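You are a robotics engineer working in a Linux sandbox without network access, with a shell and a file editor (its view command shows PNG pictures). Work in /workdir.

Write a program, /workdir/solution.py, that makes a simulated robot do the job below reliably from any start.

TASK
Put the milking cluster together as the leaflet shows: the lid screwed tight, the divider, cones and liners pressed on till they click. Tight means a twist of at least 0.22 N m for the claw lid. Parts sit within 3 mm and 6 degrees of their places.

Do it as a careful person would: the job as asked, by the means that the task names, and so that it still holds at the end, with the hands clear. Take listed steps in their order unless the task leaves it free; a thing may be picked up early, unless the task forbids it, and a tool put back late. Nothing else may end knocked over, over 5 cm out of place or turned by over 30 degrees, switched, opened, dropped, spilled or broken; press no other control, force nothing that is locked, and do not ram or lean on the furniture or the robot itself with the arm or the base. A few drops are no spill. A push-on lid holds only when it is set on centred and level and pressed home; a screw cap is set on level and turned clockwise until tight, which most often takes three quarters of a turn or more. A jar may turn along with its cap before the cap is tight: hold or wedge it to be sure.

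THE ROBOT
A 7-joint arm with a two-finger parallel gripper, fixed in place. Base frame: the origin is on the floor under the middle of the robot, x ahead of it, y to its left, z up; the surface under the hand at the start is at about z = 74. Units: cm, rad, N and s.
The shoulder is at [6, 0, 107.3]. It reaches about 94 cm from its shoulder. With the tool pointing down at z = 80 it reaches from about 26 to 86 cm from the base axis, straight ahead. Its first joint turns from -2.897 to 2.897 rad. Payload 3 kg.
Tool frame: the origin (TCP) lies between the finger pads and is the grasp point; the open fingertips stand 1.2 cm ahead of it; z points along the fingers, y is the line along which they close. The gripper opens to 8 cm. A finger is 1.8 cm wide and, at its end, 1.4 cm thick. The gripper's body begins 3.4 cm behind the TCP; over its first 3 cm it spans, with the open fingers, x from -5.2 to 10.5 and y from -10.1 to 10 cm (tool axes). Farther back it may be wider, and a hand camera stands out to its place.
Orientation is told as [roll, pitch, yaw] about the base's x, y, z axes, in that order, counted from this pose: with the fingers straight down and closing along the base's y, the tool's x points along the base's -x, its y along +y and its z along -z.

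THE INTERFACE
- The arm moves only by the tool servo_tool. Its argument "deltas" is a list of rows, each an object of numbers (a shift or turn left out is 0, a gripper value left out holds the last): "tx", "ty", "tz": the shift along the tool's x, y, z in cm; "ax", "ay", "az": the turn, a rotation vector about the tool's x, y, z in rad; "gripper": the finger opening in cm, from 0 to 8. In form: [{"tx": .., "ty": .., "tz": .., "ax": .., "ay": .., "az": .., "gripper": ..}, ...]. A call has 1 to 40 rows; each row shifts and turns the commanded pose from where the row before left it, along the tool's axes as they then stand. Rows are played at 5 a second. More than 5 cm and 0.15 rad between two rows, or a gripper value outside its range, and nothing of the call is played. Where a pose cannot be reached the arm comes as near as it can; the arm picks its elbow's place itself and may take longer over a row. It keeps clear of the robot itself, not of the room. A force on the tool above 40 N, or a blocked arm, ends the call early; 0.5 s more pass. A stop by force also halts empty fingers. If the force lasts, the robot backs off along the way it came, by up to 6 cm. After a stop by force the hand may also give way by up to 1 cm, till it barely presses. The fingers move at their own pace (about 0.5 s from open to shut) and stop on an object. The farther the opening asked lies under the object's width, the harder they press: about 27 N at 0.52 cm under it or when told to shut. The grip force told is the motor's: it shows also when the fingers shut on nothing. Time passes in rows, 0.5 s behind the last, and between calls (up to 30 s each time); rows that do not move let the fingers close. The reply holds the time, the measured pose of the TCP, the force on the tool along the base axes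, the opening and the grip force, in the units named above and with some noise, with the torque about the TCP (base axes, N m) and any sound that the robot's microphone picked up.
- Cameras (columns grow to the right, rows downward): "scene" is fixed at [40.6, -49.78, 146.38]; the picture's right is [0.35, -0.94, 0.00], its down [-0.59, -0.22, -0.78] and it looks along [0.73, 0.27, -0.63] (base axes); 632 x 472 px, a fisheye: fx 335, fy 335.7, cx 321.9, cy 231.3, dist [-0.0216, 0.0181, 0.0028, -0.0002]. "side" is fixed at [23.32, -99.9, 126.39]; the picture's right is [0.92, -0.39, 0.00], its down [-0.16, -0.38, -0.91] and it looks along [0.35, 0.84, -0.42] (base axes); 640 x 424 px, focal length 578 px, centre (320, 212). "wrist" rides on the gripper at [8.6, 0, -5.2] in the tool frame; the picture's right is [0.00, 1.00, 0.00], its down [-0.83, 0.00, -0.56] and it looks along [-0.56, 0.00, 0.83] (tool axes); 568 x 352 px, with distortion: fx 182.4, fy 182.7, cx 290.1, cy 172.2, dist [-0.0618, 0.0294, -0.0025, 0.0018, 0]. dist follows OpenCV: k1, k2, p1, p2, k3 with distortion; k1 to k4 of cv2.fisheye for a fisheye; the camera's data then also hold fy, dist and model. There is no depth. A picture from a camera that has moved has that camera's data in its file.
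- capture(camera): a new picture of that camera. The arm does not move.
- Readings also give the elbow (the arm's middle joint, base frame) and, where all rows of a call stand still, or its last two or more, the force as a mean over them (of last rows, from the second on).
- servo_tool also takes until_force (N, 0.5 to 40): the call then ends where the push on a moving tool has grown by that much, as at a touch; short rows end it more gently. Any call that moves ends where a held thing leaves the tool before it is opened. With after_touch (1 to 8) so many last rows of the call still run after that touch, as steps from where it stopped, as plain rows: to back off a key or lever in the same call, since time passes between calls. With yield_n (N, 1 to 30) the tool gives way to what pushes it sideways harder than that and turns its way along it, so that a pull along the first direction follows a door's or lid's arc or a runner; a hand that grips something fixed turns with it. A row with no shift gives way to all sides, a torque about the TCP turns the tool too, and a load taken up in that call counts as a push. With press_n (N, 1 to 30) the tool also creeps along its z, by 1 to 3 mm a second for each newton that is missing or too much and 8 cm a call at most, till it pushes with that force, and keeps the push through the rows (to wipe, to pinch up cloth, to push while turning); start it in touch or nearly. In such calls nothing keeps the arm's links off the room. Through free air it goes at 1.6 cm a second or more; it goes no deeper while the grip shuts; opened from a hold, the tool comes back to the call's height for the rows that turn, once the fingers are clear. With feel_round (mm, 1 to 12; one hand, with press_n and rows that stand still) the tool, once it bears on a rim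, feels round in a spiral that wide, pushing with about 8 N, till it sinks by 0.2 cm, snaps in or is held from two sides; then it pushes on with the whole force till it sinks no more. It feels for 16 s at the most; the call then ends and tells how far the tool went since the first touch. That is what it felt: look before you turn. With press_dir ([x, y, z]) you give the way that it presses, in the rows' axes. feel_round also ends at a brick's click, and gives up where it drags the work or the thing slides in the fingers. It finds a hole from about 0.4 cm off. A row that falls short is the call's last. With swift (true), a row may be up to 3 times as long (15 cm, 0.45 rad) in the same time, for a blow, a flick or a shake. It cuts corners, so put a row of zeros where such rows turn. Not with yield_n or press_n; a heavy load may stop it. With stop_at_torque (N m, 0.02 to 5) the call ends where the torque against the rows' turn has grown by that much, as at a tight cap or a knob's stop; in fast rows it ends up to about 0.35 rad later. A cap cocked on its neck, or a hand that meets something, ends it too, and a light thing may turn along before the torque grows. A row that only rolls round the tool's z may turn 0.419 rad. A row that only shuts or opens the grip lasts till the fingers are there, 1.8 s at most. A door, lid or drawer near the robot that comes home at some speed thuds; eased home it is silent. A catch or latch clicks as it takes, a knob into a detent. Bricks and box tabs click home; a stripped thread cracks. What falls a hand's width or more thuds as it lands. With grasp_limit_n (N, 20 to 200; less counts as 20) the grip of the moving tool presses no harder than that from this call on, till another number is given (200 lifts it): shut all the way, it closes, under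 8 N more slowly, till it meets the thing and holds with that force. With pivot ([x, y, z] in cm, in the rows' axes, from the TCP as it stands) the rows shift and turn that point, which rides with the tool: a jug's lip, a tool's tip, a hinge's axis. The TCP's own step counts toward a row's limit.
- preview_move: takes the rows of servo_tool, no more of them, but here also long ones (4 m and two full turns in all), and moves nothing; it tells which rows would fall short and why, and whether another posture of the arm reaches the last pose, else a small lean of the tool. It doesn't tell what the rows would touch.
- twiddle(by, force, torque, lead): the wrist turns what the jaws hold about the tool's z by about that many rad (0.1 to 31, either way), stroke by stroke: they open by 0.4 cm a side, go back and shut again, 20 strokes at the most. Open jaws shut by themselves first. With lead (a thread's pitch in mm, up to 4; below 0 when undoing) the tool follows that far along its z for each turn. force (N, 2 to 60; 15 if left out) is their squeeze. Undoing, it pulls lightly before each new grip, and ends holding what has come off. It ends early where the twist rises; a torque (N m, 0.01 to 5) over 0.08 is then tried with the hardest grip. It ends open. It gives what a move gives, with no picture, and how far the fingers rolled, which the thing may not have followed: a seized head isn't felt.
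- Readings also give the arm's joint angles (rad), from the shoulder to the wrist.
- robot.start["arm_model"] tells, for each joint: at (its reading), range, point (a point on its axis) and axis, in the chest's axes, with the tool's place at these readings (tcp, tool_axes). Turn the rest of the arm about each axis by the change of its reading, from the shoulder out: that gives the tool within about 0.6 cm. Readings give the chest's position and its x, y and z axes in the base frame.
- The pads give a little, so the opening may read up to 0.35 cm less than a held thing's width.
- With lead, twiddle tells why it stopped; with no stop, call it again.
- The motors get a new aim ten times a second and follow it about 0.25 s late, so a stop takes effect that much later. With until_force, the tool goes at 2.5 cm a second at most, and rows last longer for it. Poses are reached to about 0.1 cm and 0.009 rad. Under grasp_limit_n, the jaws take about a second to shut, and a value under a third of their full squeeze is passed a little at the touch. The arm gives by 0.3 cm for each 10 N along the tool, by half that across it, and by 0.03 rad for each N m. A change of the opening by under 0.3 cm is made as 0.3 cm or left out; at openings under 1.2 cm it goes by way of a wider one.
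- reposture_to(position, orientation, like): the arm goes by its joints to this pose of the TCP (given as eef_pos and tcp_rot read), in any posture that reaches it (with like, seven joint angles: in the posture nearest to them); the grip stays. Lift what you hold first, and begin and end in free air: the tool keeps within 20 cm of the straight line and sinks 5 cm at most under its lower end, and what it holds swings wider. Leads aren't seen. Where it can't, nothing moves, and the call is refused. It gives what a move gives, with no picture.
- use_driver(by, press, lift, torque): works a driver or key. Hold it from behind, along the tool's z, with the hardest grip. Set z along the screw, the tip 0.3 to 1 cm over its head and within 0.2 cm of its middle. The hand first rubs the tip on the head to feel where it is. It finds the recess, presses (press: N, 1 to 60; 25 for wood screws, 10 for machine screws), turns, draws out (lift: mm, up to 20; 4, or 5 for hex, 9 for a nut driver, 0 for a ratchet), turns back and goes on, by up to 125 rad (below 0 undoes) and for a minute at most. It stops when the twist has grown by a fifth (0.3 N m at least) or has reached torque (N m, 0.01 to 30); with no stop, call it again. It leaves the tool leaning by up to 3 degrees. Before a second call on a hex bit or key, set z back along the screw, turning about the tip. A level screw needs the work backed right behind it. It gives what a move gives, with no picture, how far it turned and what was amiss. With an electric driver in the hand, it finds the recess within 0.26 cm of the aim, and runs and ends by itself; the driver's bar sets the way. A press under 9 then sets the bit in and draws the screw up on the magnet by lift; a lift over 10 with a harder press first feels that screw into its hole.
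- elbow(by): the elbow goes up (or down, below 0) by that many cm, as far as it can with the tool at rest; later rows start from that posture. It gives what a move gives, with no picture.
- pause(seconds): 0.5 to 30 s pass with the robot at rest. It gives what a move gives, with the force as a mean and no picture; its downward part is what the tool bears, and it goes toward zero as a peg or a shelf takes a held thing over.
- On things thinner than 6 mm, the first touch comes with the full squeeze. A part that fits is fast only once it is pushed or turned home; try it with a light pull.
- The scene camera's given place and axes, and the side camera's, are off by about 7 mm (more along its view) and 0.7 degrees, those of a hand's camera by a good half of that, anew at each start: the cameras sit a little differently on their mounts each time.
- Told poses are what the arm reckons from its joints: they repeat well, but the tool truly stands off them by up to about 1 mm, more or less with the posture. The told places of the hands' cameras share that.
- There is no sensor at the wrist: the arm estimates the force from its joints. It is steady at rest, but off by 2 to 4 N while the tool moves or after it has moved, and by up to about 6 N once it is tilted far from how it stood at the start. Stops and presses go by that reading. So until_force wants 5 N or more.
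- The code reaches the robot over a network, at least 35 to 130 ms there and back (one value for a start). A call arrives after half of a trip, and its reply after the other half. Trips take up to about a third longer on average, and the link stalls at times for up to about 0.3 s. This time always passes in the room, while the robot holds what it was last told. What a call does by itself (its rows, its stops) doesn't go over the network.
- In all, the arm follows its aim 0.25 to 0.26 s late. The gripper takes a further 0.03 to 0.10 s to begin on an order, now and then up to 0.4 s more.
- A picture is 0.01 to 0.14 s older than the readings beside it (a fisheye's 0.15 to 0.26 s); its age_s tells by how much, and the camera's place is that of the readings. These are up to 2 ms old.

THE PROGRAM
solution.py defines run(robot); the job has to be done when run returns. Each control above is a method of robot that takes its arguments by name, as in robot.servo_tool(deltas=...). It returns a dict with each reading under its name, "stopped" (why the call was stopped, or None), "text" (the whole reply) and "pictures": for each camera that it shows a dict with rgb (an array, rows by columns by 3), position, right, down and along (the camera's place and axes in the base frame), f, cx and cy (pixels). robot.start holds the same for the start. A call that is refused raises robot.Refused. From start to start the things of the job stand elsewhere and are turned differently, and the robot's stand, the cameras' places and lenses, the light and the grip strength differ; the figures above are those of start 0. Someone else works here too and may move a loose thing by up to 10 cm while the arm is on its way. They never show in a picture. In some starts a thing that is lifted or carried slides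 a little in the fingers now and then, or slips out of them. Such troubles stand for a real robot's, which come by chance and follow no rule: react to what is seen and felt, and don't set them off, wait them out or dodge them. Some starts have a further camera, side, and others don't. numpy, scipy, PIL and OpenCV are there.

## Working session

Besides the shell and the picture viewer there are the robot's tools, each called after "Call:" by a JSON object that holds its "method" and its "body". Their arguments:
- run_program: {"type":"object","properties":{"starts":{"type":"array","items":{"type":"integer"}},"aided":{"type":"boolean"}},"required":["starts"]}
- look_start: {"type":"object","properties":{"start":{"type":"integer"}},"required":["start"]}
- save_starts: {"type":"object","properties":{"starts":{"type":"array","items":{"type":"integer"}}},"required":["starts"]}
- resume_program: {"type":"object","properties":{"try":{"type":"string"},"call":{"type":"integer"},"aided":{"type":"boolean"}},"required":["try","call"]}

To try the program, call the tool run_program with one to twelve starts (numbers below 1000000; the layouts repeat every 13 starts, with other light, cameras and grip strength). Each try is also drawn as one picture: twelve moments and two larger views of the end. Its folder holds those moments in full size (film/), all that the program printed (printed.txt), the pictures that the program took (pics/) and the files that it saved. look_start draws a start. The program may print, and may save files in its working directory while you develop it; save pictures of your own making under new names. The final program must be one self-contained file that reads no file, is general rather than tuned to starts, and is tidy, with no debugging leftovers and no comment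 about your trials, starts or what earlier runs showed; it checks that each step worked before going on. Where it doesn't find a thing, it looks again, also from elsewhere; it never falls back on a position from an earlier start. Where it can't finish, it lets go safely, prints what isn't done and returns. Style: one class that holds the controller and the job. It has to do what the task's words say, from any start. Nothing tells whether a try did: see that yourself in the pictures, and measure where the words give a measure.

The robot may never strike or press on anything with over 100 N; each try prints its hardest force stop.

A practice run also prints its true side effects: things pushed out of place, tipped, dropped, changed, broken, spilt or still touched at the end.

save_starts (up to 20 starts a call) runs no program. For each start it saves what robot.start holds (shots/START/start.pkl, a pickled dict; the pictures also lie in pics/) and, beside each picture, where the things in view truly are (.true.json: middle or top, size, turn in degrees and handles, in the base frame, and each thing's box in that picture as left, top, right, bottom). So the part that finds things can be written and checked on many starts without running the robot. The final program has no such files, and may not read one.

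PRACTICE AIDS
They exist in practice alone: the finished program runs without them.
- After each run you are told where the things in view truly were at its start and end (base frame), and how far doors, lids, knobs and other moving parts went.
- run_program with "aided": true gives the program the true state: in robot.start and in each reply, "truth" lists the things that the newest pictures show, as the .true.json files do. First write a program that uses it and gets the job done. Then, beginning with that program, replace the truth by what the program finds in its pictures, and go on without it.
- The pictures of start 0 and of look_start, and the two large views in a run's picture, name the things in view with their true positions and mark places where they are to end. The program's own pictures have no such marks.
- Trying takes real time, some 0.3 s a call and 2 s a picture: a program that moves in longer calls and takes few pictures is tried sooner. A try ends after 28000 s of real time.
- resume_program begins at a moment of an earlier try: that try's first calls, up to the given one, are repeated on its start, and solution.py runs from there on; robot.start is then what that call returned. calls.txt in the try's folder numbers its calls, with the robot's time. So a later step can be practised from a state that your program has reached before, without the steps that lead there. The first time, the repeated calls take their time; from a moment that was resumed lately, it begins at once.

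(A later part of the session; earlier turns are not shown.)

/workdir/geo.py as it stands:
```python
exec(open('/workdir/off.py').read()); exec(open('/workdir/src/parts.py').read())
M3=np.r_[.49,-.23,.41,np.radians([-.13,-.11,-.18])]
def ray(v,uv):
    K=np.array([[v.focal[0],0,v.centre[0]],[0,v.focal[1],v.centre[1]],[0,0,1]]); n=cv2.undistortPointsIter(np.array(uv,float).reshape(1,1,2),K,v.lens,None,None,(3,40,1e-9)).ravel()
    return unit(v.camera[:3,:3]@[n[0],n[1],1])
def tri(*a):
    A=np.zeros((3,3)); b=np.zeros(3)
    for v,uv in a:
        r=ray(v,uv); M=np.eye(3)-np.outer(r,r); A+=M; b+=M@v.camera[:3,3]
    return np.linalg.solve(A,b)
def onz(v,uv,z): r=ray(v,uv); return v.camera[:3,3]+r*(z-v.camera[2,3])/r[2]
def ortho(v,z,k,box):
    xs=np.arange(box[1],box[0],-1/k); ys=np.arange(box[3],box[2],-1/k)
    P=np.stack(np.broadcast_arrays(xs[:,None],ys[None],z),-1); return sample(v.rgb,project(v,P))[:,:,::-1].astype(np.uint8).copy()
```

```bash
cd /workdir && cat src/kin.py src/shapes.py src/fit.py
```

```text
import numpy as np
import cv2
from types import SimpleNamespace as Record
from scipy import ndimage
from scipy.spatial.transform import Rotation

UP = np.array([0.0, 0.0, 1.0])
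TOOL_DOWN = np.diag([-1.0, 1.0, -1.0])


def turn(vector):
    return Rotation.from_rotvec(vector).as_matrix()


def pose(position, rotation=np.eye(3)):
    out = np.eye(4)
    out[:3, :3], out[:3, 3] = rotation, position
    return out


def apply(frame, points):
    return np.asarray(points, float) @ frame[:3, :3].T + frame[:3, 3]


def inverse(frame):
    return pose(-frame[:3, :3].T @ frame[:3, 3], frame[:3, :3].T)


def unit(vector):
    return vector / (np.linalg.norm(vector, axis=-1, keepdims=True) + 1e-12)


def forward(arm, joints):
    """Link frames (n, 8, 4, 4) for rows of joint angles; the last frame is the tool's."""
    joints = np.atleast_2d(joints)
    frames = np.empty((len(joints), 8, 4, 4))
    chain = np.eye(4)
    for i in range(7):
        angle = (joints[:, i] - arm.at[i])[:, None, None]
        cross = np.cross(np.eye(3), arm.axes[i])
        step = np.tile(np.eye(4), (len(joints), 1, 1))
        step[:, :3, :3] += np.sin(angle) * cross + (1 - np.cos(angle)) * cross @ cross
        step[:, :3, 3] = arm.points[i] - step[:, :3, :3] @ arm.points[i]
        frames[:, i] = chain = chain @ step
    frames[:, 7] = chain @ arm.tool
    return frames


def solve_joints(arm, goals, seeds, rounds=30):
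    """Damped least squares towards tool poses, with the elbow kept up; gives joints and who arrived."""
    joints = np.array(np.broadcast_to(seeds, (len(goals), 7)), float)
    ease = np.array([1, 1, 0.25, 1, 1, 1, 1.0])
    for _ in range(rounds):
        frames = forward(arm, joints)
        tool = frames[:, 7]
        spin = Rotation.from_matrix(goals[:, :3, :3] @ tool[:, :3, :3].transpose(0, 2, 1)).as_rotvec()
        error = np.hstack([(goals[:, :3, 3] - tool[:, :3, 3]) / 30, spin])
        if np.abs(error).max() < 1e-4:
            break
        axes = np.einsum('nkij,kj->nki', frames[:, :7, :3, :3], arm.axes)
        points = np.einsum('nkij,kj->nki', frames[:, :7, :3, :3], arm.points) + frames[:, :7, :3, 3]
        jacobian = np.concatenate([np.cross(axes, tool[:, None, :3, 3] - points) / 30, axes], 2)
        jacobian = (jacobian * ease[:, None]).transpose(0, 2, 1)
        gram = jacobian @ jacobian.transpose(0, 2, 1) + 1e-3 * np.eye(6)
        step = ease * np.einsum('nik,ni->nk', jacobian, np.linalg.solve(gram, error[..., None])[..., 0])
        step *= np.minimum(1, 0.5 / (np.abs(step).max(1, keepdims=True) + 1e-9))
        joints = np.clip(joints + step, arm.low, arm.high)
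    return joints, np.abs(error).max(1) < 2e-3


def make_arm(start):
    model, chest = start['arm_model'], np.array(start['chest position'])
    limits = np.array(model['range'])
    low, high = limits[:, 0] + 0.1, limits[:, 1] - 0.1
    low[3] = 0.6
    tool = Rotation.from_matrix(np.array(model['tool_axes']).T).as_matrix()
    return Record(at=np.array(model['at']), axes=unit(np.array(model['axis'])), low=low, high=high,
                  points=np.array(model['point']) + chest, tool=pose(np.array(model['tcp']) + chest, tool))


def natural_seeds(arm, goals):
    """Elbow-up first guesses for tool poses."""
    shoulder = arm.points[0]
    bearing = np.arctan2(goals[:, 1, 3] - shoulder[1], goals[:, 0, 3] - shoulder[0])
    yaw = np.arctan2(goals[:, 1, 1], goals[:, 0, 1]) - np.pi / 2
    middle = (arm.low[6] + arm.high[6]) / 2
    roll = (bearing - yaw - middle + np.pi) % (2 * np.pi) - np.pi + middle
    seeds = np.tile([0, 0.6, 0, 1.8, 0, 0.8, 0], (len(goals), 1))
    seeds[:, 0], seeds[:, 6] = bearing, roll
    return seeds


# ---------------------------------------------------------------- shapes

def turned(profile, frame=np.eye(4), facets=24):
    """A solid of revolution; the (radius, height) profile runs up the outside and down the inside."""
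    angles = np.arange(facets) * 2 * np.pi / facets
    return Record(profile=np.array(profile, float), frame=frame, half=None,
                  section=np.c_[np.cos(angles), np.sin(angles)])


def block(low, high, frame=np.eye(4)):
    half = (np.array(high, float) - low) / 2
    return Record(profile=np.array([(0, -half[2]), (1, -half[2]), (1, half[2]), (0, half[2])]),
                  frame=frame @ pose(low + half), half=half,
                  section=np.array([(1, 1), (-1, 1), (-1, -1), (1, -1)]) * half[:2])


def swing(start, end):
    """The shortest turn that takes one direction to another."""
    axis = np.cross(start, end)
    size = np.linalg.norm(axis)
    return turn((axis / size if size > 1e-9 else np.array([1.0, 0, 0])) * np.arctan2(size, np.dot(start, end)))


def rod(start, end, radius):
    along = np.array(end, float) - start
    length = np.linalg.norm(along)
    return turned([(0, 0), (radius, 0), (radius, length), (0, length)], pose(start, swing(UP, along / length)), 12)


def piece_distance(piece, points):
    local = apply(inverse(piece.frame), points)
    if piece.half is not None:
        over = np.abs(local) - piece.half
        return np.linalg.norm(np.maximum(over, 0), axis=-1) + np.minimum(over.max(-1), 0)
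    r, z = np.hypot(local[..., 0], local[..., 1]), local[..., 2]
    nearest, inside = np.full(r.shape, np.inf), np.zeros(r.shape, bool)
    for (r0, z0), (r1, z1) in zip(piece.profile, np.roll(piece.profile, -1, 0)):
        if r0 or r1:
            share = np.clip(((r - r0) * (r1 - r0) + (z - z0) * (z1 - z0)) / ((r1 - r0) ** 2 + (z1 - z0) ** 2), 0, 1)
            nearest = np.minimum(nearest, np.hypot(r - r0 - share * (r1 - r0), z - z0 - share * (z1 - z0)))
            if z0 != z1:
                inside ^= ((z0 > z) != (z1 > z)) & (r < r0 + (z - z0) * (r1 - r0) / (z1 - z0))
    return np.where(inside, -nearest, nearest)


def piece_edges(piece, spacing):
    """Points on the mesh's edges: place, direction, the two faces' normals, and whether it is a crease."""
    profile, section = piece.profile, piece.section
    corners = np.dstack([profile[:, :1] * section[:, 0], profile[:, :1] * section[:, 1],
                         profile[:, 1:] + 0 * section[:, 0]])
    corners = apply(piece.frame, corners)
    beside, above = np.roll(corners, -1, 1), np.roll(corners, -1, 0)
    normals = unit(np.cross(np.roll(beside, -1, 0) - corners, above - beside))
    rows = []
    for ends, others in ((beside, np.roll(normals, 1, 0)), (above, np.roll(normals, 1, 1))):
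        for j, i in np.ndindex(corners.shape[:2]):
            along = ends[j, i] - corners[j, i]
            length, fold = np.linalg.norm(along), normals[j, i] @ others[j, i]
            if length > 1e-6 and abs(fold) < 0.9999 and normals[j, i].any():
                count = int(np.ceil(length / spacing))
                rows += [(*corners[j, i] + along * (k + 0.5) / count, *along / length,
                          *normals[j, i], *others[j, i], fold < 0.8) for k in range(count)]
    return np.array(rows)


def make_shape(pieces, spacing=0.6, cell=0.2, drawn=None):
    """Edges for fitting to pictures and a grid of signed distances for sight lines and clearances."""
    everything = [piece_edges(piece, spacing) for piece in pieces]
    low, high = np.vstack(everything)[:, :3].min(0), np.vstack(everything)[:, :3].max(0)
    origin = low - 6 * cell
    grid = np.indices(((high - low) / cell + 14).astype(int)).transpose(1, 2, 3, 0) * cell + origin
    field = np.min([piece_distance(piece, grid) for piece in pieces], 0).astype(np.float32)
    edges = np.vstack(everything[:drawn])
    return Record(field=field, origin=origin, cell=cell, middle=(low + high) / 2, low=low, high=high,
                  reach=np.linalg.norm(high - low) / 2, points=edges[:, :3], along=edges[:, 3:6],
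                  left=edges[:, 6:9], right=edges[:, 9:12], crease=edges[:, 12] > 0,
                  piece=np.concatenate([np.full(len(rows), k) for k, rows in enumerate(everything[:drawn])]))


def distance(shape, points):
    """Signed distance from points, given in the shape's frame, to its surface."""
    index = (points - shape.origin) / shape.cell
    within = np.clip(index, 0, np.array(shape.field.shape) - 1)
    value = ndimage.map_coordinates(shape.field, within.reshape(-1, 3).T, order=1).reshape(points.shape[:-1])
    beyond = np.linalg.norm(index - within, axis=-1) * shape.cell
    return np.where(beyond > 0, np.sqrt(value ** 2 + beyond * (beyond + 10 * shape.cell)), value)


# ---------------------------------------------------------------- pictures

def make_view(picture, tool, opening):
    axes = Rotation.from_matrix(np.array([picture['right'], picture['down'], picture['along']]).T).as_matrix()
    rgb = np.asarray(picture['rgb'], np.float32)
    view = Record(told=pose(picture['position'], axes), tool=tool, rgb=rgb, tone=np.sqrt(rgb + 8),
                  focal=np.array([picture['f'], picture.get('fy', picture['f'])]),
                  centre=np.array([picture['cx'], picture['cy']]),
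                  lens=np.r_[picture.get('dist', []), np.zeros(5)][:5], opening=opening)
    view.camera = view.told
    view.free = free_of_hand(view)
    return view


def project(view, points, camera=None):
    camera = view.camera if camera is None else camera
    local = (points - camera[:3, 3]) @ camera[:3, :3]
    depth = np.maximum(local[..., 2], 0.3 * np.abs(local[..., :2]).max(-1) + 1e-6)
    x, y = local[..., 0] / depth, local[..., 1] / depth
    k1, k2, p1, p2, k3 = view.lens
    r2 = x * x + y * y
    gain = 1 + r2 * (k1 + r2 * (k2 + r2 * k3))
    bent = np.stack([x * gain + 2 * p1 * x * y + p2 * (r2 + 2 * x * x),
                     y * gain + p1 * (r2 + 2 * y * y) + 2 * p2 * x * y], -1)
    return bent * view.focal + view.centre


def free_of_hand(view):
    """1 where the picture is not covered by the hand itself."""
    height, width = view.rgb.shape[:2]
    free = np.ones((height, width), np.uint8)
    boxes = [((-3, 2.6), (y, y + 4), (-8, -3.5)) for y in range(-10, 10, 4)]
    gap = view.opening / 2
    for side in (-1, 1):
        boxes += [((-1.0, 1.0), (side * gap, side * (gap + 1.5)), (-1.0, 1.2)),
                  ((-1.0, 1.0), (side * (gap + 0.3), side * (gap + 2.1)), (-2.2, -1.0)),
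                  ((-1.1, 1.1), (side * (gap + 0.3), side * (gap + 2.8)), (-4.0, -2.2))]
    for box in boxes:
        corners = np.array(np.meshgrid(*box)).reshape(3, -1).T
        outline = project(view, apply(view.tool, corners)).round().astype(np.int32)
        cv2.fillConvexPoly(free, cv2.convexHull(outline), 0)
    free[:2], free[:, :2], free[:, -2:], free[int(height * 0.87):] = 0, 0, 0, 0
    return cv2.erode(free, np.ones((3, 3), np.uint8)).astype(np.float32)


def sample(image, pixels):
    flat = pixels.reshape(-1, 2).astype(np.float32)
    count = len(flat)
    padded = np.resize(flat, (count // 1024 + 1, 1024, 2)) if count else np.zeros((1, 1024, 2), np.float32)
    values = cv2.remap(image, padded, None, cv2.INTER_LINEAR, borderValue=0)
    return values.reshape(-1, *image.shape[2:])[:count].reshape(pixels.shape[:-1] + image.shape[2:])


def hidden(points, eye, things):
    """Which points are out of sight from the eye, behind any of the things."""
    covered = np.zeros(len(points), bool)
    lengths = np.linalg.norm(eye - points, axis=1)
    for thing in things:
        back = inverse(thing.pose)
        starts = apply(back, points)
        rays = (apply(back, eye) - starts) / lengths[:, None] + 1e-9
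        walls = (np.array([thing.shape.low, thing.shape.high])[:, None] - starts) / rays
        first, last = np.maximum(walls.min(0).max(1), 0.25), np.minimum(walls.max(0).min(1), lengths)
        near = np.flatnonzero((last > first) & ~covered)
        if len(near):
            steps = np.linspace(first[near], last[near], int((last - first)[near].max() / thing.shape.cell / 1.3) + 3)
            covered[near] = distance(thing.shape, starts[near] + steps[..., None] * rays[near]).min(0) < -0.05
    return covered


def outline(thing, view, others=()):
    """The thing's edge points that show in the view, with their pixels and outward normals."""
    shape = thing.shape
    eye = view.camera[:3, 3]
    sight = apply(inverse(thing.pose), eye) - shape.points
    left, right = (shape.left * sight).sum(1) > 0, (shape.right * sight).sum(1) > 0
    index = np.flatnonzero((left != right) | (shape.crease & left & right))
    pixels = project(view, apply(thing.pose, shape.points[index]))
    index = index[sample(view.free, pixels) > 0.99]
    index = index[~hidden(apply(thing.pose, shape.points[index]), eye, [thing, *others])]
    points = shape.points[index]
    pixels, onward, outward = (project(view, apply(thing.pose, points + 0.02 * step))
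                               for step in (0, shape.along[index], shape.left[index] + shape.right[index]))
    normals = unit((onward - pixels)[:, ::-1] * (1, -1))
    normals *= np.where((normals * (outward - pixels)).sum(1) < 0, -1, 1)[:, None]
    return Record(thing=thing, view=view, index=index, points=points, pixels=pixels, normals=normals,
                  rim=(left != right)[index])


def find_edges(line, reach):
    """Looks along each normal for the picture's edge; adds its place and how clear it is."""
    offsets = np.arange(-reach - 1.5, reach + 1.6, 0.5)
    across = line.pixels[:, None] + offsets[:, None] * line.normals[:, None]
    aside = 0.8 * line.normals[:, None, ::-1] * (1, -1)
    tones = sum(sample(line.view.tone, across + k * aside) for k in (-1, 0, 1)) / 3
    slope = np.linalg.norm(tones[:, 2:] - tones[:, :-2], axis=-1)
    peak = (slope[:, 1:-1] >= slope[:, :-2]) & (slope[:, 1:-1] >= slope[:, 2:])
    merit = peak * np.minimum(slope[:, 1:-1], 1.5 + 0.2 * slope[:, 1:-1]) * np.exp(-(offsets[2:-2] / reach) ** 2)
    best, each = merit.argmax(1), np.arange(len(merit))
    before, top, after = (slope[each, best + k] for k in range(3))
    shift = offsets[best + 2] + 0.25 * np.clip((before - after) / np.minimum(before - 2 * top + after, -1e-6), -1, 1)
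    line.found, line.shift = line.pixels + shift[:, None] * line.normals, shift
    line.clear = np.clip((top - 0.3) / 0.9, 0, 1) * (merit[each, best] > 0) * (sample(line.view.free, line.found) > 0.99)
    return line


def nudged(frame, change, about=np.zeros(3)):
    """A frame shifted and turned by a small change, both in the outer axes, about a point of its own."""
    rotation = turn(change[3:]) @ frame[:3, :3]
    return pose(apply(frame, about) + change[:3] - rotation @ about, rotation)


def edge_rows(line, camera=False):
    """Misfits of a line's points, and their derivatives by a nudge of the thing (and of the camera)."""
    thing, view = line.thing, line.view
    world = apply(thing.pose, line.points)
    pixels = project(view, world)
    slope = np.stack([((project(view, world + 0.01 * axis) - pixels) * line.normals).sum(1) / 0.01
                      for axis in np.eye(3)], 1)
    by_thing = np.hstack([slope, np.cross(world - apply(thing.pose, thing.shape.middle), slope)])
    axes = view.told[:3, :3]
    by_camera = -np.hstack([slope @ axes, np.cross(world - view.camera[:3, 3], slope) @ axes])
    return ((pixels - line.found) * line.normals).sum(1), by_thing, by_camera


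def mount_camera(views, mount):
    for view in views:
        view.camera = view.told @ pose(mount[:3], turn(mount[3:]))


def fit(things, views, reaches=(5, 3, 2, 1.5), others=(), mount=None):
    """Moves the things (and the camera's mount, if given) until their edges lie on the pictures' edges.

    Each thing's `slack` tells how far each of its six freedoms may be expected to move."""
    size = 6 * len(things) + 6
    moved = np.zeros(size)
    stiffness = np.r_[np.concatenate([thing.slack for thing in things]), [0.5] * 3, [0.01] * 3] ** -2.0
    if mount is None:
        stiffness[-6:] = 1e12
    else:
        moved[-6:] = mount
    for reach in reaches:
        lines = [(k, find_edges(outline(thing, view, [o for o in (*things, *others) if o is not thing]), reach))
                 for k, thing in enumerate(things) for view in views]
        for _ in range(3):
            normal, pull = np.diag(stiffness), -stiffness * moved
            for k, line in lines:
                misfit, by_thing, by_camera = edge_rows(line)
                weight = line.clear * np.where(line.rim, 1, 0.6) / (1 + (misfit / (0.3 * reach)) ** 2)
                rows = np.hstack([by_thing, by_camera])
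                place = np.r_[6 * k:6 * k + 6, size - 6:size]
                normal[np.ix_(place, place)] += rows.T @ (rows * weight[:, None])
                pull[place] -= rows.T @ (weight * misfit)
            step = np.linalg.solve(normal, pull)
            moved += step
            for k, thing in enumerate(things):
                thing.pose = nudged(thing.pose, step[6 * k:6 * k + 6], thing.shape.middle)
            if mount is not None:
                mount[:] = moved[-6:]
                mount_camera(views, mount)
    for k, thing in enumerate(things):
        mine = [line for owner, line in lines if owner == k]
        agree = np.concatenate([np.minimum(2 * line.clear, 1) * (np.abs(edge_rows(line)[0]) < 0.9) for line in mine])
        rim = np.concatenate([line.rim for line in mine])
        thing.support, thing.seen = agree[rim].sum() / max(rim.sum(), 1), int(rim.sum())
    return lines
```

```bash
cd /workdir && cat src/parts.py src/search.py d1.py off.py src/explore.py
```

```text
# ---------------------------------------------------------------- the parts

SPIGOTS = [np.array([x, y, 0]) * 6.4 for x, y in ((1, 1), (1, -1), (-1, 1), (-1, -1))]
DIAGONALS = [unit(spigot) for spigot in SPIGOTS]


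def claw_pieces():
    pieces = [block((-8.8, -8.8, 0), (8.8, 8.8, 0.45)),
              turned([(0, 0.45), (2.2, 0.45), (2.2, 2.3), (2.85, 3.3), (2.85, 4.5), (2.47, 4.5), (2.47, 5.5),
                      (2.22, 5.5), (2.22, 3.3), (1.2, 2.2), (0, 2.2)], facets=32),
              rod((-2.5, 0, 1.67), (-8, 0, 1.67), 0.65)]
    pieces += [turned([(0, 3.55), (1.28, 3.55), (1.28, 4.05), (0.6, 4.05), (0.6, 5.5), (0.5, 5.6), (0, 5.6)],
                      pose(spigot)) for spigot in SPIGOTS]
    hose = ((2.3, 3.0), (5.5, 1.2), (8.0, 1.2), (9.05, 2.2), (9.05, 3.5))
    for way in DIAGONALS:
        path = [way * r + UP * z for r, z in hose]
        pieces += [rod(start, end, 0.65) for start, end in zip(path, path[1:])]
    return pieces


def make_shapes():
    arc = np.linspace(0, np.pi, 9)
    shapes = {
        'ball': [turned(np.c_[np.sin(arc).round(6), 1 - np.cos(arc)], facets=16)],
        'seal': [turned([(2.55, 0), (2.95, 0), (2.95, 0.4), (2.55, 0.4)], facets=32)],
        'lid': [turned([(0, 1.8), (2.6, 1.8), (2.6, 0), (3, 0), (3, 1.8), (2.2, 2.7), (0.9, 3.05), (0.48, 3.05),
                        (0.48, 4), (0, 4)])],
        'divider': [turned([(0, 0), (1.3, 0), (1.3, 2.2), (0, 2.2)])]
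        + [rod(way * 1.2 + UP * 0.75, way * 2.2 + UP * 0.75, 0.27) for way in DIAGONALS],
        'cone': [turned([(0.6, 0), (1.15, 0), (1.15, 2.22), (1.8, 2.22), (1.8, 2.5), (1.37, 2.5), (1.37, 4.3),
                         (0.6, 4.3)])],
        'shell': [turned([(1.5, 0), (1.86, 0), (1.86, 2.3), (2.14, 2.6), (2.14, 11.8), (1.81, 11.8), (1.81, 2.6),
                          (1.5, 2.3)]), rod((2.0, 0, 4.6), (3.1, 0, 3.85), 0.27)],
        'liner': [turned([(0, 0), (0.85, 0), (1.27, 1), (1.41, 5.8), (1.8, 6.1), (1.8, 7), (2.7, 7), (2.7, 9.3),
                          (2.33, 9.7), (1.05, 9.7), (1.05, 7), (0, 7)])]}
    shapes = {kind: make_shape(pieces) for kind, pieces in shapes.items()}
    shapes['claw'] = make_shape(claw_pieces(), drawn=7)
    shapes['board'] = make_shape(
        [block((-4.9, -13.9, 0), (4.9, 13.9, 0.8)), turned([(0.6, 0.8), (1, 0.8), (1, 1.1), (0.6, 1.1)], pose((0, 1.43, 0)))]
        + [block((-3.45, y - 0.3, 0.8), (3.45, y + 0.3, 1.6)) for y in (7.16, 10.76)], spacing=1)
    shapes['rack'] = make_shape(
        [block((-3.45, -16.5, 7.55), (3.45, 16.5, 7.95)), block((-4.4, -16.5, 0), (4.4, 16.5, 0.35))]
        + [block((-3.45, y, 0.35), (3.45, y + 0.35, 7.55)) for y in (-16.5, 16.15)]
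        + [turned([(0, 7.6), (1.85, 7.6), (1.85, 7.96), (0, 7.96)], pose((0, 8.46 * k, 0)), 12)
           for k in (-1.5, -0.5, 0.5, 1.5)], spacing=1)
    sheet = pose((-9.6, 0, 0.3), turn((0, 0.51, 0)))
    shapes['leaflet'] = make_shape(
        [block((0, -21, 0), (0.25, 21, 30), sheet), block((-9.5, -21, 0), (9.6, 21, 0.25)),
         block((0, -20.6, 0.6), (1.2, 20.6, 29.6), sheet)], spacing=1.5, cell=0.4, drawn=2)
    return shapes


# For each kind: how many there are, its colour, into how many headings a full turn is cut, and the ways it
# may rest as (tilt in degrees, height of the cross-section by which it is recognised).
KINDS = {'claw': (1, 'slate', 72, [(0, 0.3)]),
         'rack': (1, None, 72, [(0, 7.8)]),
         'leaflet': (1, 'pale', 72, [(0, 0.15)]),
         'board': (1, 'pale', 72, [(0, 0.6)]),
         'shell': (4, 'dark', 1, [(0, 11.6), (90, 2.1), (180, 11.6)]),
         'liner': (4, 'dark', 1, [(78, 1.9), (0, 8.8), (180, 1.5)]),
         'lid': (1, 'blue', 1, [(0, 1.5), (150, 2.5)]),
         'cone': (4, 'amber', 1, [(0, 2.8), (90, 1.6), (180, 1.5)]),
         'seal': (1, 'red', 1, [(0, 0.2)]),
         'ball': (1, 'orange', 1, [(0, 1.0)]),
         'divider': (1, 'dark', 1, [(0, 1.6), (180, 0.8), (90, 1.4)])}
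FIXTURES = ('claw', 'rack', 'leaflet', 'board')


# ---------------------------------------------------------------- finding things

FLAT = np.array([1, 1, 1e-4, 1e-5, 1e-5, 0.3])
LOOSE = np.array([1, 1, 1, 0.3, 0.3, 0.3])


def colour_share(rgb, colour, table):
    """How well each pixel has the named colour, judged against the table top's."""
    tones = np.log((rgb + 12) / (table + 12))
    light, red, blue = tones[..., 1], tones[..., 0] - tones[..., 1], tones[..., 2] - tones[..., 1]
    cool = blue - red
    margins = {'amber': (-0.3 - blue, -0.05 - red - 0.6 * blue),
               'orange': (-0.2 - blue, red + 0.6 * blue + 0.05),
               'red': (red + 0.45 * blue - 0.1, blue + 0.15),
               'blue': (cool - 0.66,),
               'slate': (cool - 0.41, 0.68 - cool),
               'pale': (cool - 0.13, 0.45 - cool, (light + 0.4) / 3),
               'dark': (-0.15 - light / 3, 0.43 - cool, np.maximum(cool - 0.1, -0.4 - light / 3))}
    return np.clip(0.5 + np.min(margins[colour], 0) / 0.08, 0, 1).astype(np.float32)


def edge_directions(image, faint):
    """Edges as doubled-angle vectors, of length near 1 where they are clear."""
    along, across = (np.atleast_3d(cv2.Sobel(image, cv2.CV_32F, *order)) / 8 for order in ((1, 0), (0, 1)))
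    vectors = np.dstack([(along ** 2 - across ** 2).sum(2), 2 * (along * across).sum(2)])
    return vectors / ((along ** 2 + across ** 2).sum(2, keepdims=True) + faint ** 2)


def plane_evidence(views, grid, colour, table):
    """The colour and the edges that the views agree on in a level grid of points."""
    total, count = np.zeros(grid.shape[:2] + (3,), np.float32), np.full(grid.shape[:2], 0.1, np.float32)
    for view in views:
        pixels = project(view, grid)
        sight = view.camera[:3, 3] - grid
        weight = cv2.erode(sample(view.free, pixels), None) * np.maximum(unit(sight)[..., 2], 0) ** 3
        total[..., 1:] += weight[..., None] * edge_directions(sample(cv2.blur(view.tone, (2, 2)), pixels), 0.35)
        if colour:
            total[..., 0] += weight * sample(colour_share(view.rgb, colour, table), pixels)
        count += weight
    return total / count[..., None]


def resting(shape, tilt, heading):
    """The shape's pose when it rests so, with its middle over the origin."""
    rotation = turn(UP * heading) @ turn((0, np.radians(tilt), 0))
    middle = UP * shape.middle[2] @ rotation.T
    return pose((-middle[0], -middle[1], -(shape.points @ rotation[2]).min()), rotation)


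def section_kernel(shape, rest, height, cell, solid):
    """What plane_evidence should look like round a thing that rests so."""
    steps = np.arange(-int(shape.reach / cell) - 4, int(shape.reach / cell) + 5) * cell
    plane = np.stack(np.broadcast_arrays(steps[:, None], steps[None], height), -1)
    inside = distance(shape, apply(inverse(rest), plane)) < 0.08
    filled = ndimage.binary_fill_holes(inside) if solid else inside
    around = ndimage.binary_dilation(filled, iterations=3) & ~ndimage.binary_dilation(filled)
    edges = edge_directions(cv2.GaussianBlur(inside.astype(np.float32), None, 0.8), 0.2)
    return np.dstack([filled / filled.sum() - 0.6 * around / around.sum(),
                      edges / np.linalg.norm(edges, axis=2).sum()]).astype(np.float32)


def proposals(kind, shape, rests, views, area, floors, table, cell=0.4):
    """Likely poses of such a thing within the area (x0, x1, y0, y1), the best first."""
    xs, ys = np.arange(area[0], area[1], cell), np.arange(area[2], area[3], cell)
    found = []
    for tilt, height in rests:
        count = KINDS[kind][2] if tilt % 180 == 0 else 24
        colour = None if (kind, tilt) == ('shell', 90) else KINDS[kind][1]
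        poses = [resting(shape, tilt, 2 * np.pi * k / count) for k in range(count)]
        kernels = [section_kernel(shape, rest, height, cell, kind != 'seal') for rest in poses]
        for floor in floors:
            grid = np.stack(np.broadcast_arrays(xs[:, None], ys[None], floor + height), -1)
            layers = cv2.split(plane_evidence(views, grid, colour, table))
            scores = np.array([sum(cv2.filter2D(layer, -1, kernel[..., k], borderType=cv2.BORDER_CONSTANT)
                                   for k, layer in enumerate(layers)) for kernel in kernels])
            best = scores.max(0)
            for i, j in np.argwhere((best == ndimage.maximum_filter(best, 7)) & (best > 0.15)):
                found.append((best[i, j], pose((xs[i], ys[j], floor)) @ poses[scores[:, i, j].argmax()]))
    return sorted(found, key=lambda entry: -entry[0])


def overlap(thing, other):
    """How deep two things reach into each other."""
    return max(-distance(a.shape, apply(inverse(a.pose) @ b.pose, np.vstack([b.shape.points[::3], b.shape.middle]))).min()
               for a, b in ((thing, other), (other, thing)))


def belief(lines, table):
    """How well fitted outlines lie on edges and enclose the right colour: 0 to 1, and from how many points."""
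    agree = np.concatenate([(np.minimum(2 * line.clear, 1) * (np.abs(edge_rows(line)[0]) < 0.9))[line.rim]
                            for line in lines])
    kind = lines[0].thing.kind
    if not len(agree) or kind in (*FIXTURES, 'shell'):
        return agree.sum() / max(len(agree), 1), len(agree)
    depth = 0.6 if kind == 'seal' else 2
    inside = np.concatenate([sample(line.view.rgb, line.pixels - depth * line.normals)[line.rim] for line in lines])
    return np.sqrt(agree.mean() * colour_share(inside, KINDS[kind][1], table).mean()), len(agree)
exec(open('geo.py').read())
t0=time.time(); SH=make_shapes(); print('shapes',time.time()-t0)
def table_colour(V):
    G=np.stack(np.meshgrid(np.arange(35,95,2.),np.arange(-55,55,2.),[74.]),-1).reshape(-1,3)
    return np.median(np.vstack([sample(v.rgb,project(v,G))[sample(v.free,project(v,G))>.99] for v in V]),0)
def near_views(V,p,n=6):
    ok=[v for v in V if sample(v.free,project(v,p[None]))[0]>.5]
    return sorted(ok,key=lambda v:np.linalg.norm(v.camera[:3,3]-p))[:n]
W={}
for s in map(int,sys.argv[1:]):
    V=views_of(f'004_start{s}'); tab=table_colour(V); things=[]; m=np.zeros(6); TR=truth(s); print('== start',s); t0=time.time()
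    for kind,(n,col,_,rests) in KINDS.items():
        fl=[74] if kind in FIXTURES or kind in('shell',) else [74,74.8,75.6] if kind=='seal' else [74,74.8]
        if kind!='liner': rests=rests[:1]
        P=proposals(kind,SH[kind],rests,V,(30,108,-76,76),fl,tab); tried=[]
        for sc,T in P:
            t=Record(kind=kind,shape=SH[kind],pose=T,slack=FLAT if kind in FIXTURES else LOOSE,sc=sc)
            if any(overlap(t,o)>.9 for o in things) or any(o.b>.7 and overlap(t,o)>.9 for o in tried): continue
            vs=near_views(V,apply(T,t.shape.middle),10 if kind in FIXTURES else 6)
            if not vs: continue
            L=fit([t],vs,(6,4,3,2,1.5),things); t.b,t.n=belief([l for _,l in L],tab); tried.append(t)
            if len(tried)>=2*n+3: break
        tried.sort(key=lambda t:-t.b); got=[]; rej=[]
        for t in tried:
            if any(overlap(t,o)>.7 for o in things): continue
            if len(got)<n: got.append(t); things.append(t)
            else: rej.append(t)
        out=[]
        for t in got:
            c=apply(t.pose,UP*t.shape.middle[2]); e=[np.linalg.norm(c-q['centre']) for q in TR if kind in q['name'].split()[-1]]
            out.append('%.2f/%.2f e%.1f t%.0f'%(t.sc,t.b,min(e) if e else -1,np.degrees(np.arccos(t.pose[2,2].clip(-1,1))))+(' (%.1f %.1f %.0f)'%(*c[:2],np.degrees(np.arctan2(t.pose[1,0],t.pose[0,0]))) if kind in FIXTURES else ''))
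        print('  %-8s'%kind,' | '.join(out),'   rej',['%.2f/%.2f'%(t.sc,t.b) for t in rej[:2]])
        if kind=='claw': fit(things,V,(6,4,3,2,1.5),mount=m)
    fit(things,V,(3,2,1.5),mount=m); print('  mount',m[:3],np.degrees(m[3:]),'t',time.time()-t0)
    pickle.dump(([(t.kind,t.pose) for t in things],m,tab),open(f'v/world{s}.pkl','wb'))
import json,glob,pickle,time,sys,os
for _f in ('kin','shapes','fit','parts','search'): exec(open(f'/workdir/src/{_f}.py').read())
np.set_printoptions(precision=2,suppress=True,linewidth=170)
CAM_IN_TOOL=pose([8.6,0,-5.2],Rotation.from_matrix(np.array([[0,1,0],[-.8265,0,-.563],[-.563,0,.8265]]).T).as_matrix())
def pic(path):
    p=json.load(open(path.replace('.png','.json'))); p['rgb']=cv2.imread(path)[:,:,::-1].copy(); return p
def loadv(path,opening=8):
    p=pic(path); ax=Rotation.from_matrix(np.array([p['right'],p['down'],p['along']]).T).as_matrix()
    v=make_view(p,pose(p['position'],ax)@inverse(CAM_IN_TOOL),opening); v.name=path; return v
def views_of(run,first=1): return [loadv(f) for f in sorted(glob.glob(f'/workdir/runs/{run}/pics/*wrist.png'))[first:]]
def truth(s): 
    out={}
    for c in ('scene','side','wrist'):
        for t in json.load(open(f'/workdir/shots/{s}/pics/000_{c}.true.json'))['things']: out[tuple(t['centre'])]=t
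    return list(out.values())
def draw(view,things,k=3,size=None,centre=None,others=(),gamma=.75):
    im=((view.rgb[:,:,::-1]/255)**gamma*255).astype(np.uint8)
    if size:
        c=project(view,centre); x0,y0=(c-size/2).round().astype(int)
        im=cv2.warpAffine(im,np.array([[1.,0,-x0],[0,1,-y0]]),(size,size))
    else: x0=y0=0
    im=cv2.resize(im,None,fx=k,fy=k,interpolation=cv2.INTER_CUBIC)
    for t in things:
        l=outline(t,view,[o for o in (*things,*others) if o is not t])
        for p,r in zip(l.pixels,l.rim):
            q=((p-(x0,y0)+.5)*k-.5)
            cv2.circle(im,(int(q[0]*16),int(q[1]*16)),16 if k>1.4 else 8,(0,0,255) if r else (0,255,0),-1,cv2.LINE_AA,4)
    return im
def tile(ims,cols,out='/workdir/v/a.png'):
    h=max(i.shape[0] for i in ims); w=max(i.shape[1] for i in ims)
    M=np.zeros((h*((len(ims)+cols-1)//cols),w*cols,3),np.uint8)
    for i,im in enumerate(ims): M[i//cols*h:i//cols*h+im.shape[0],i%cols*w:i%cols*w+im.shape[1]]=im
    cv2.imwrite(out,M)

import pickle, time
def R2rpy(R): return Rotation.from_matrix(R@TOOL_DOWN.T).as_euler('xyz')
def rpy2R(r): return Rotation.from_euler('xyz',r).as_matrix()@TOOL_DOWN
CAM_T=np.array([8.6,0,-5.2])
def downR(yaw,tilt=0): return turn(UP*yaw)@turn([0,-tilt,0])@TOOL_DOWN
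class B:
    def __init__(s,robot):
        s.r=robot; s.last=robot.start; s.truth={}; s.arm=make_arm(robot.start) if 'arm_model' in robot.start else None
        s.truth=robot.start.get('truth'); s.shots=[]
    @property
    def T(s): return pose(s.last['eef_pos'],rpy2R(s.last['tcp_rot']))
    @property
    def p(s): return self_p(s)
    def call(s,name,**k):
        o=getattr(s.r,name)(**k)
        if 'eef_pos' in o: s.last=o
        if o.get('truth'): s.truth=o['truth']
        return o
    def brief(s,tag=''):
        o=s.last; print(tag,'t',o['time_s'],'p',o['eef_pos'],'r',o['tcp_rot'],'F',o['wrist_force'],'M',o['moment'],'g',o['opening'],o['finger_force'],'stop',(o['stopped'] or '')[:70],{k:v for k,v in o.items() if k not in ('stopped','text','time_s','eef_pos','tcp_rot','wrist_force','moment','opening','finger_force','joint angles','elbow',"joints allow a turn about the tool's z of",'chest position','chest axes','truth','pictures')})
    def jump(s,T):
        q,ok=solve_joints(s.arm,T[None],natural_seeds(s.arm,T[None]),60)
        if not ok[0]: print('no ik',T[:3,3]); return None
        try: o=s.call('reposture_to',position=T[:3,3].tolist(),orientation=R2rpy(T[:3,:3]).tolist(),like=q[0].tolist())
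        except s.r.Refused as e: print('refused',e); return None
        pass
        return o
    def move(s,T,g=None,step=3.,rstep=.14,tail=0,**k):
        A=s.T; Ra=A[:3,:3]; d=T[:3,3]-A[:3,3]
        rv=Rotation.from_matrix(Ra.T@T[:3,:3]).as_rotvec(); n=int(max(1,np.ceil(np.linalg.norm(d)/step),np.ceil(np.linalg.norm(rv)/rstep)))
        rows=[]
        for i in range(n):
            t=(Ra@turn(rv*i/n)).T@d/n
            rows.append({k:float(v) for k,v in dict(tx=t[0],ty=t[1],tz=t[2],ax=rv[0]/n,ay=rv[1]/n,az=rv[2]/n).items()})
        rows+=[{'tz':0.}]*tail
        if g is not None: rows[0]['gripper']=float(g)
        while rows:
            o=s.call('servo_tool',deltas=rows[:40],**k); rows=rows[40:]
            if o['stopped']: break
        return o
    def grip(s,g,**k): return s.call('servo_tool',deltas=[{'gripper':float(g)},{'tz':0.}],**k)
    def snap(s,cam='wrist'):
        o=s.call('capture',camera=cam); return o['pictures'][cam]
    def find(s,name): return [t for t in s.truth if name in t['name']]
def self_p(s): return np.array(s.last['eef_pos'],float)
_log=open('log.txt','a')
def print(*a):
    _log.write(' '.join(str(x) for x in a)+'\n'); _log.flush()
np.set_printoptions(precision=2,suppress=True,linewidth=200)
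def lookT(c,az,tilt,d):
    az=np.radians(az); tilt=np.radians(tilt); R=downR(az,tilt-.5964)
    al=np.array([np.sin(tilt)*np.cos(az),np.sin(tilt)*np.sin(az),-np.cos(tilt)])
    return pose(np.array(c)-al*d-R@CAM_T,R)
def up(T,z): T=T.copy(); T[2,3]=z; return T
def dz(T,z): T=T.copy(); T[2,3]+=z; return T
def go(b,T,z=97,**k):
    if b.p[2]<z-1: b.move(up(b.T,z),step=2.5)
    b.jump(up(T,max(z,T[2,3]))); 
    if T[2,3]<z: b.move(T,tail=1,**k)
def tr(b,name,near=None,cam='side'):
    b.snap(cam); c=b.find(name)
    if near is not None: c.sort(key=lambda t:np.linalg.norm(np.array(t['centre'][:2])-near[:2]))
    if c: print('  truth',{k:v for k,v in c[0].items() if k not in('box','size')})
    return c[0] if c else None
def mk(robot):
    b=B(robot)
    if b.arm is None: b.arm=make_arm(pickle.load(open('/workdir/shots/3/start.pkl','rb')))
    return b

def ball(b,C):
    T=pose([53.3,46.2,75.35],downR(.7)); b.grip(4); go(b,T); b.grip(0)
    T=pose(C+[0,0,7],downR(0)); go(b,T); b.grip(2.3); b.move(dz(b.T,8))
def push(b,T,z0,z1,name,near,lim=30,st=.25):
    for z in np.arange(z0,z1-.01,-st):
        b.move(up(T,z),step=.3,tail=2); o=b.last
        print('   z %.2f'%z,o['eef_pos'],o['wrist_force'],(o['stopped'] or '')[:40],{k:v for k,v in o.items() if 'hear' in k},o['opening'])
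        if o['wrist_force'][2]>lim or o['stopped']: break
    tr(b,name,near,cam='wrist')
```

View /workdir/start0/pics/000_side.png

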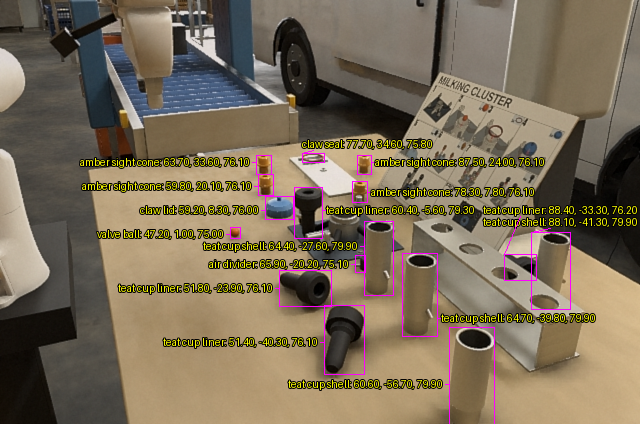

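```bash
cd /workdir && cat geo.py last.py tt.py mosaic.py e.py && ls runs && python tt.py 0
```

```text
exec(open('/workdir/off.py').read()); exec(open('/workdir/src/parts.py').read())
M3=np.r_[.49,-.23,.41,np.radians([-.13,-.11,-.18])]
def ray(v,uv):
    K=np.array([[v.focal[0],0,v.centre[0]],[0,v.focal[1],v.centre[1]],[0,0,1]]); n=cv2.undistortPointsIter(np.array(uv,float).reshape(1,1,2),K,v.lens,None,None,(3,40,1e-9)).ravel()
    return unit(v.camera[:3,:3]@[n[0],n[1],1])
def tri(*a):
    A=np.zeros((3,3)); b=np.zeros(3)
    for v,uv in a:
        r=ray(v,uv); M=np.eye(3)-np.outer(r,r); A+=M; b+=M@v.camera[:3,3]
    return np.linalg.solve(A,b)
def onz(v,uv,z): r=ray(v,uv); return v.camera[:3,3]+r*(z-v.camera[2,3])/r[2]
def ortho(v,z,k,box):
    xs=np.arange(box[1],box[0],-1/k); ys=np.arange(box[3],box[2],-1/k)
    P=np.stack(np.broadcast_arrays(xs[:,None],ys[None],z),-1); return sample(v.rgb,project(v,P))[:,:,::-1].astype(np.uint8).copy()
import sys,glob,os
from mosaic import *
r=sorted(glob.glob('runs/*'))[-1]
for l in open(r+'/log.txt'): print(l.rstrip()[:int(os.environ.get('W',230))])
f=sorted(glob.glob(r+'/pics/*'+os.environ.get('CAM','wrist')+'.png'))
idx=[int(a) for a in sys.argv[1:]]
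print(r,len(f))
mosaic([f[i] for i in idx] if idx else f[-6:],'v/a.png',3,1,None,0.9)
exec(open('off.py').read())
for s in map(int,sys.argv[1:]):
    print('start',s)
    for t in sorted(truth(s),key=lambda t:t['name']): print('  ',{k:v for k,v in t.items() if k not in('box',)})
import cv2,glob,sys,numpy as np,os
def mosaic(files,out,cols=3,k=1.0,crop=None,gamma=1):
    ims=[]
    for x in files:
        im=cv2.imread(x)
        if crop: im=im[crop[1]:crop[3],crop[0]:crop[2]]
        im=cv2.resize(im,None,fx=k,fy=k,interpolation=cv2.INTER_CUBIC)
        if gamma!=1: im=((im/255.)**gamma*255).astype(np.uint8)
        cv2.putText(im,os.path.basename(x)[:12],(3,14),0,.5,(0,0,255),1); ims.append(im)
    h=max(i.shape[0] for i in ims); w=max(i.shape[1] for i in ims)
    M=np.zeros((h*((len(ims)+cols-1)//cols),w*cols,3),np.uint8)
    for i,im in enumerate(ims): M[i//cols*h:i//cols*h+im.shape[0],i%cols*w:i%cols*w+im.shape[1]]=im
    cv2.imwrite(out,M)
if __name__=='__main__':
    mosaic(sys.argv[3:],'v/a.png',int(sys.argv[1]),float(sys.argv[2]))
def run(robot):
    b=mk(robot)
    for c,az,t,d in (([78,-27,79],-20,35,24),([78,-27,79],-60,50,26),([78,-18,79],-70,65,24),([78,-27,79],60,30,26),([78,-36,79],0,55,26),([90,16,80],-60,65,26),([90,-14,80],50,60,28),([92,2,86],0,60,34),([77,30,75],20,25,22),([77,30,75],-70,40,22)):
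        T=lookT(c,az,t,d); print(T[:3,3]); go(b,T,z=104); b.call('pause',seconds=.5); b.snap()
    for yaw in (0,-45,-90,45,90,180):
        go(b,pose([48,62,92],downR(np.radians(yaw))),z=100); b.snap('side')
002_start0
003_start0
003_start11
003_start3
004_start0
004_start1
004_start10
004_start11
004_start2
004_start3
004_start4
004_start5
004_start6
004_start7
004_start8
004_start9
005_start3
006_start3
007_start3
008_start3
009_start3
010_start3
011_start3
012_start3
013_start3
014_start3
015_start3
start 0
   {'name': 'air divider', 'centre': [65.9, -20.2, 75.1], 'size': [3.5, 3.5, 2.2], 'yaw': 21.0, 'tilt': 0, 'foot_top_z': [74.0, 76.2]}
   {'name': 'amber sight cone', 'centre': [59.8, 20.1, 76.1], 'size': [3.6, 3.6, 4.3], 'yaw': -70.0, 'tilt': 0, 'foot_top_z': [74.0, 78.3]}
   {'name': 'amber sight cone', 'centre': [78.3, 7.8, 76.1], 'size': [3.6, 3.6, 4.3], 'yaw': -77.0, 'tilt': 0, 'foot_top_z': [74.0, 78.3]}
   {'name': 'amber sight cone', 'centre': [87.5, 24.0, 76.1], 'size': [3.6, 3.6, 4.3], 'yaw': -6.0, 'tilt': 0, 'foot_top_z': [74.0, 78.3]}
   {'name': 'amber sight cone', 'centre': [63.7, 33.6, 76.1], 'size': [3.6, 3.6, 4.3], 'yaw': -38.0, 'tilt': 0, 'foot_top_z': [74.0, 78.3]}
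   {'name': 'claw lid', 'centre': [59.2, 8.3, 76.0], 'size': [6.0, 6.0, 4.0], 'yaw': 28.0, 'tilt': 0, 'foot_top_z': [74.0, 78.0]}
   {'name': 'claw seal', 'centre': [77.7, 34.6, 75.8], 'size': [5.9, 5.9, 0.4], 'yaw': -91.0, 'tilt': 0, 'foot_top_z': [75.6, 76.0]}
   {'name': 'teat cup liner', 'centre': [88.4, -33.3, 76.2], 'size': [5.4, 5.4, 9.7], 'yaw': 29.0, 'tilt': 79, 'foot_top_z': [72.1, 80.2]}
   {'name': 'teat cup liner', 'centre': [60.4, -5.6, 79.3], 'size': [5.4, 5.4, 9.7], 'yaw': 79.0, 'tilt': 0, 'foot_top_z': [74.5, 84.2]}
   {'name': 'teat cup liner', 'centre': [51.8, -23.9, 76.1], 'size': [5.4, 5.4, 9.7], 'yaw': 109.0, 'tilt': 77, 'foot_top_z': [72.4, 79.9]}
   {'name': 'teat cup liner', 'centre': [51.4, -40.3, 76.1], 'size': [5.4, 5.4, 9.7], 'yaw': -81.0, 'tilt': 77, 'foot_top_z': [71.9, 80.4]}
   {'name': 'teat cup shell', 'centre': [64.7, -39.8, 79.9], 'size': [4.3, 5.5, 11.8], 'yaw': 9.0, 'tilt': 0, 'foot_top_z': [74.0, 85.8]}
   {'name': 'teat cup shell', 'centre': [64.4, -27.6, 79.9], 'size': [4.3, 5.5, 11.8], 'yaw': 6.0, 'tilt': 0, 'foot_top_z': [74.0, 85.8]}
   {'name': 'teat cup shell', 'centre': [60.6, -56.7, 79.9], 'size': [4.3, 5.5, 11.8], 'yaw': 172.0, 'tilt': 0, 'foot_top_z': [74.0, 85.8]}
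   {'name': 'teat cup shell', 'centre': [88.1, -41.3, 79.9], 'size': [4.3, 5.5, 11.8], 'yaw': 78.0, 'tilt': 0, 'foot_top_z': [74.0, 85.8]}
   {'name': 'valve ball', 'centre': [47.2, 1.0, 75.0], 'size': [2.0, 2.0, 2.0], 'yaw': -31.0, 'tilt': 0, 'foot_top_z': [74.0, 76.0]}
```

```bash
cd /workdir && tail -12 runs/014_start3/calls.txt | cut -c1-220; cut -c1-250 runs/014_start3/log.txt | tail -20; tail -8 runs/013_start3/calls.txt | cut -c1-200; python tt.py 3; ls runs/014_start3
```

```text
183 263.2 s servo_tool
184 264.0 s servo_tool
185 267.9 s servo_tool
186 269.0 s servo_tool
187 277.9 s servo_tool
188 279.0 s servo_tool
189 279.1 s capture
190 279.1 s capture
191 280.9 s servo_tool
192 281.0 s capture
193 281.9 s servo_tool
194 282.0 s capture
grip t 249.8 p [48.92, 26.05, 76.81] r [-0.004, 0.704, -2.632] F [1.2, -1.3, 1.7] M [0.3, 0.18, -0.09] g 3.6 28.0 stop  {'mean force': [1.25, -0.11, 2.19], 'stops so far': '1, the hardest at 43 N'}
  truth {'name': 'teat cup liner', 'centre': [52.4, 27.9, 76.1], 'yaw': -13.0, 'tilt': 77, 'foot_top_z': [71.9, 80.3]}
lift t 251.2 p [48.8, 26.11, 86.73] r [0.007, 0.7, -2.635] F [0.7, 0.5, -0.6] M [-0.04, 0.0, 0.03] g 3.6 27.5 stop  {'stops so far': '1, the hardest at 43 N'}
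  truth {'name': 'teat cup liner', 'centre': [52.3, 28.0, 86.0], 'yaw': -12.0, 'tilt': 77, 'foot_top_z': [81.8, 90.2]}
[[ -0.8    0.     0.6   60.64]
 [ -0.     1.    -0.     8.42]
 [ -0.6   -0.    -0.8  101.85]
 [  0.     0.     0.     1.  ]]
refused it found no way there; nothing moved
over t 256.7 p [54.67, 17.42, 102.25] r [0.534, 0.042, -1.335] F [-0.1, -0.6, 0.3] M [0.39, 0.04, 0.12] g 3.6 27.8 stop  {'out of reach, approached as far as the arm can': 'row 11 (row 11: joint 7 at its end (1 is at the shoulder); short by 1.1 cm an
  truth {'name': 'teat cup liner', 'centre': [55.6, 20.2, 99.7], 'yaw': 113.0, 'tilt': 48, 'foot_top_z': [93.7, 105.7]}
   z 95.85 [55.39, 16.63, 100.01] [0.1, -0.8, 1.2]  {} 3.6
   z 95.45 [55.39, 16.63, 100.01] [0.0, -0.7, 1.2]  {} 3.6
   z 95.05 [57.1, 14.88, 98.18] [0.7, -0.5, 0.8]  {} 3.6
   z 94.65 [57.34, 14.53, 98.22] [0.5, 0.3, 0.2]  {} 3.6
   z 94.25 [59.34, 10.28, 95.37] [-7.8, 19.3, 26.8]  {} 3.69
   z 93.85 [59.46, 10.36, 95.56] [0.5, 3.3, 5.1] stopped in row 3: the force on the tool  {} 3.63
  truth {'name': 'teat cup liner', 'centre': [59.4, 10.8, 91.6], 'yaw': 162.0, 'tilt': 7, 'foot_top_z': [86.4, 96.8]}
  truth {'name': 'teat cup liner', 'centre': [79.4, -8.7, 76.1], 'yaw': -153.0, 'tilt': 77, 'foot_top_z': [72.2, 80.1]}
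  truth {'name': 'teat cup liner', 'centre': [79.4, -8.7, 76.1], 'yaw': -153.0, 'tilt': 77, 'foot_top_z': [72.2, 80.1]}
182 259.7 s servo_tool
183 261.0 s servo_tool
184 261.1 s capture
185 261.1 s capture
186 267.7 s servo_tool
187 267.8 s capture
188 269.3 s servo_tool
189 269.4 s capture
start 3
   {'name': 'air divider', 'centre': [81.4, 4.2, 75.1], 'size': [3.5, 3.5, 2.2], 'yaw': 51.0, 'tilt': 0, 'foot_top_z': [74.0, 76.2]}
   {'name': 'amber sight cone', 'centre': [60.5, 25.0, 76.1], 'size': [3.6, 3.6, 4.3], 'yaw': -52.0, 'tilt': 0, 'foot_top_z': [74.0, 78.3]}
   {'name': 'amber sight cone', 'centre': [54.9, 53.5, 76.1], 'size': [3.6, 3.6, 4.3], 'yaw': 117.0, 'tilt': 0, 'foot_top_z': [74.0, 78.3]}
   {'name': 'amber sight cone', 'centre': [80.4, 11.4, 76.1], 'size': [3.6, 3.6, 4.3], 'yaw': 79.0, 'tilt': 0, 'foot_top_z': [74.0, 78.3]}
   {'name': 'amber sight cone', 'centre': [67.3, 34.5, 76.1], 'size': [3.6, 3.6, 4.3], 'yaw': -91.0, 'tilt': 0, 'foot_top_z': [74.0, 78.3]}
   {'name': 'claw lid', 'centre': [79.1, 20.1, 76.8], 'size': [6.0, 6.0, 4.0], 'yaw': 15.0, 'tilt': 0, 'foot_top_z': [74.8, 78.8]}
   {'name': 'claw seal', 'centre': [77.7, 39.3, 75.8], 'size': [5.9, 5.9, 0.4], 'yaw': -92.0, 'tilt': 0, 'foot_top_z': [75.6, 76.0]}
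   {'name': 'teat cup liner', 'centre': [64.7, 23.7, 76.1], 'size': [5.4, 5.4, 9.7], 'yaw': 153.0, 'tilt': 77, 'foot_top_z': [71.7, 80.6]}
   {'name': 'teat cup liner', 'centre': [79.4, -8.7, 76.1], 'size': [5.4, 5.4, 9.7], 'yaw': -153.0, 'tilt': 77, 'foot_top_z': [72.2, 80.1]}
   {'name': 'teat cup liner', 'centre': [70.2, -24.6, 76.3], 'size': [5.4, 5.4, 9.7], 'yaw': -19.0, 'tilt': 81, 'foot_top_z': [72.9, 79.8]}
   {'name': 'teat cup liner', 'centre': [66.8, -34.9, 76.1], 'size': [5.4, 5.4, 9.7], 'yaw': -169.0, 'tilt': 77, 'foot_top_z': [72.4, 79.9]}
   {'name': 'teat cup shell', 'centre': [75.5, -49.7, 79.9], 'size': [4.3, 5.5, 11.8], 'yaw': 105.0, 'tilt': 0, 'foot_top_z': [74.0, 85.8]}
   {'name': 'teat cup shell', 'centre': [54.3, -11.0, 79.9], 'size': [4.3, 5.5, 11.8], 'yaw': 165.0, 'tilt': 0, 'foot_top_z': [74.0, 85.8]}
   {'name': 'teat cup shell', 'centre': [54.3, -26.1, 79.9], 'size': [4.3, 5.5, 11.8], 'yaw': 85.0, 'tilt': 0, 'foot_top_z': [74.0, 85.8]}
   {'name': 'teat cup shell', 'centre': [62.6, -44.2, 79.9], 'size': [4.3, 5.5, 11.8], 'yaw': -3.0, 'tilt': 0, 'foot_top_z': [74.0, 85.8]}
   {'name': 'valve ball', 'centre': [53.3, 46.2, 75.0], 'size': [2.0, 2.0, 2.0], 'yaw': -71.0, 'tilt': 0, 'foot_top_z': [74.0, 76.0]}
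calls.txt
film
film.png
log.txt
pics
printed.txt
solution.py
```

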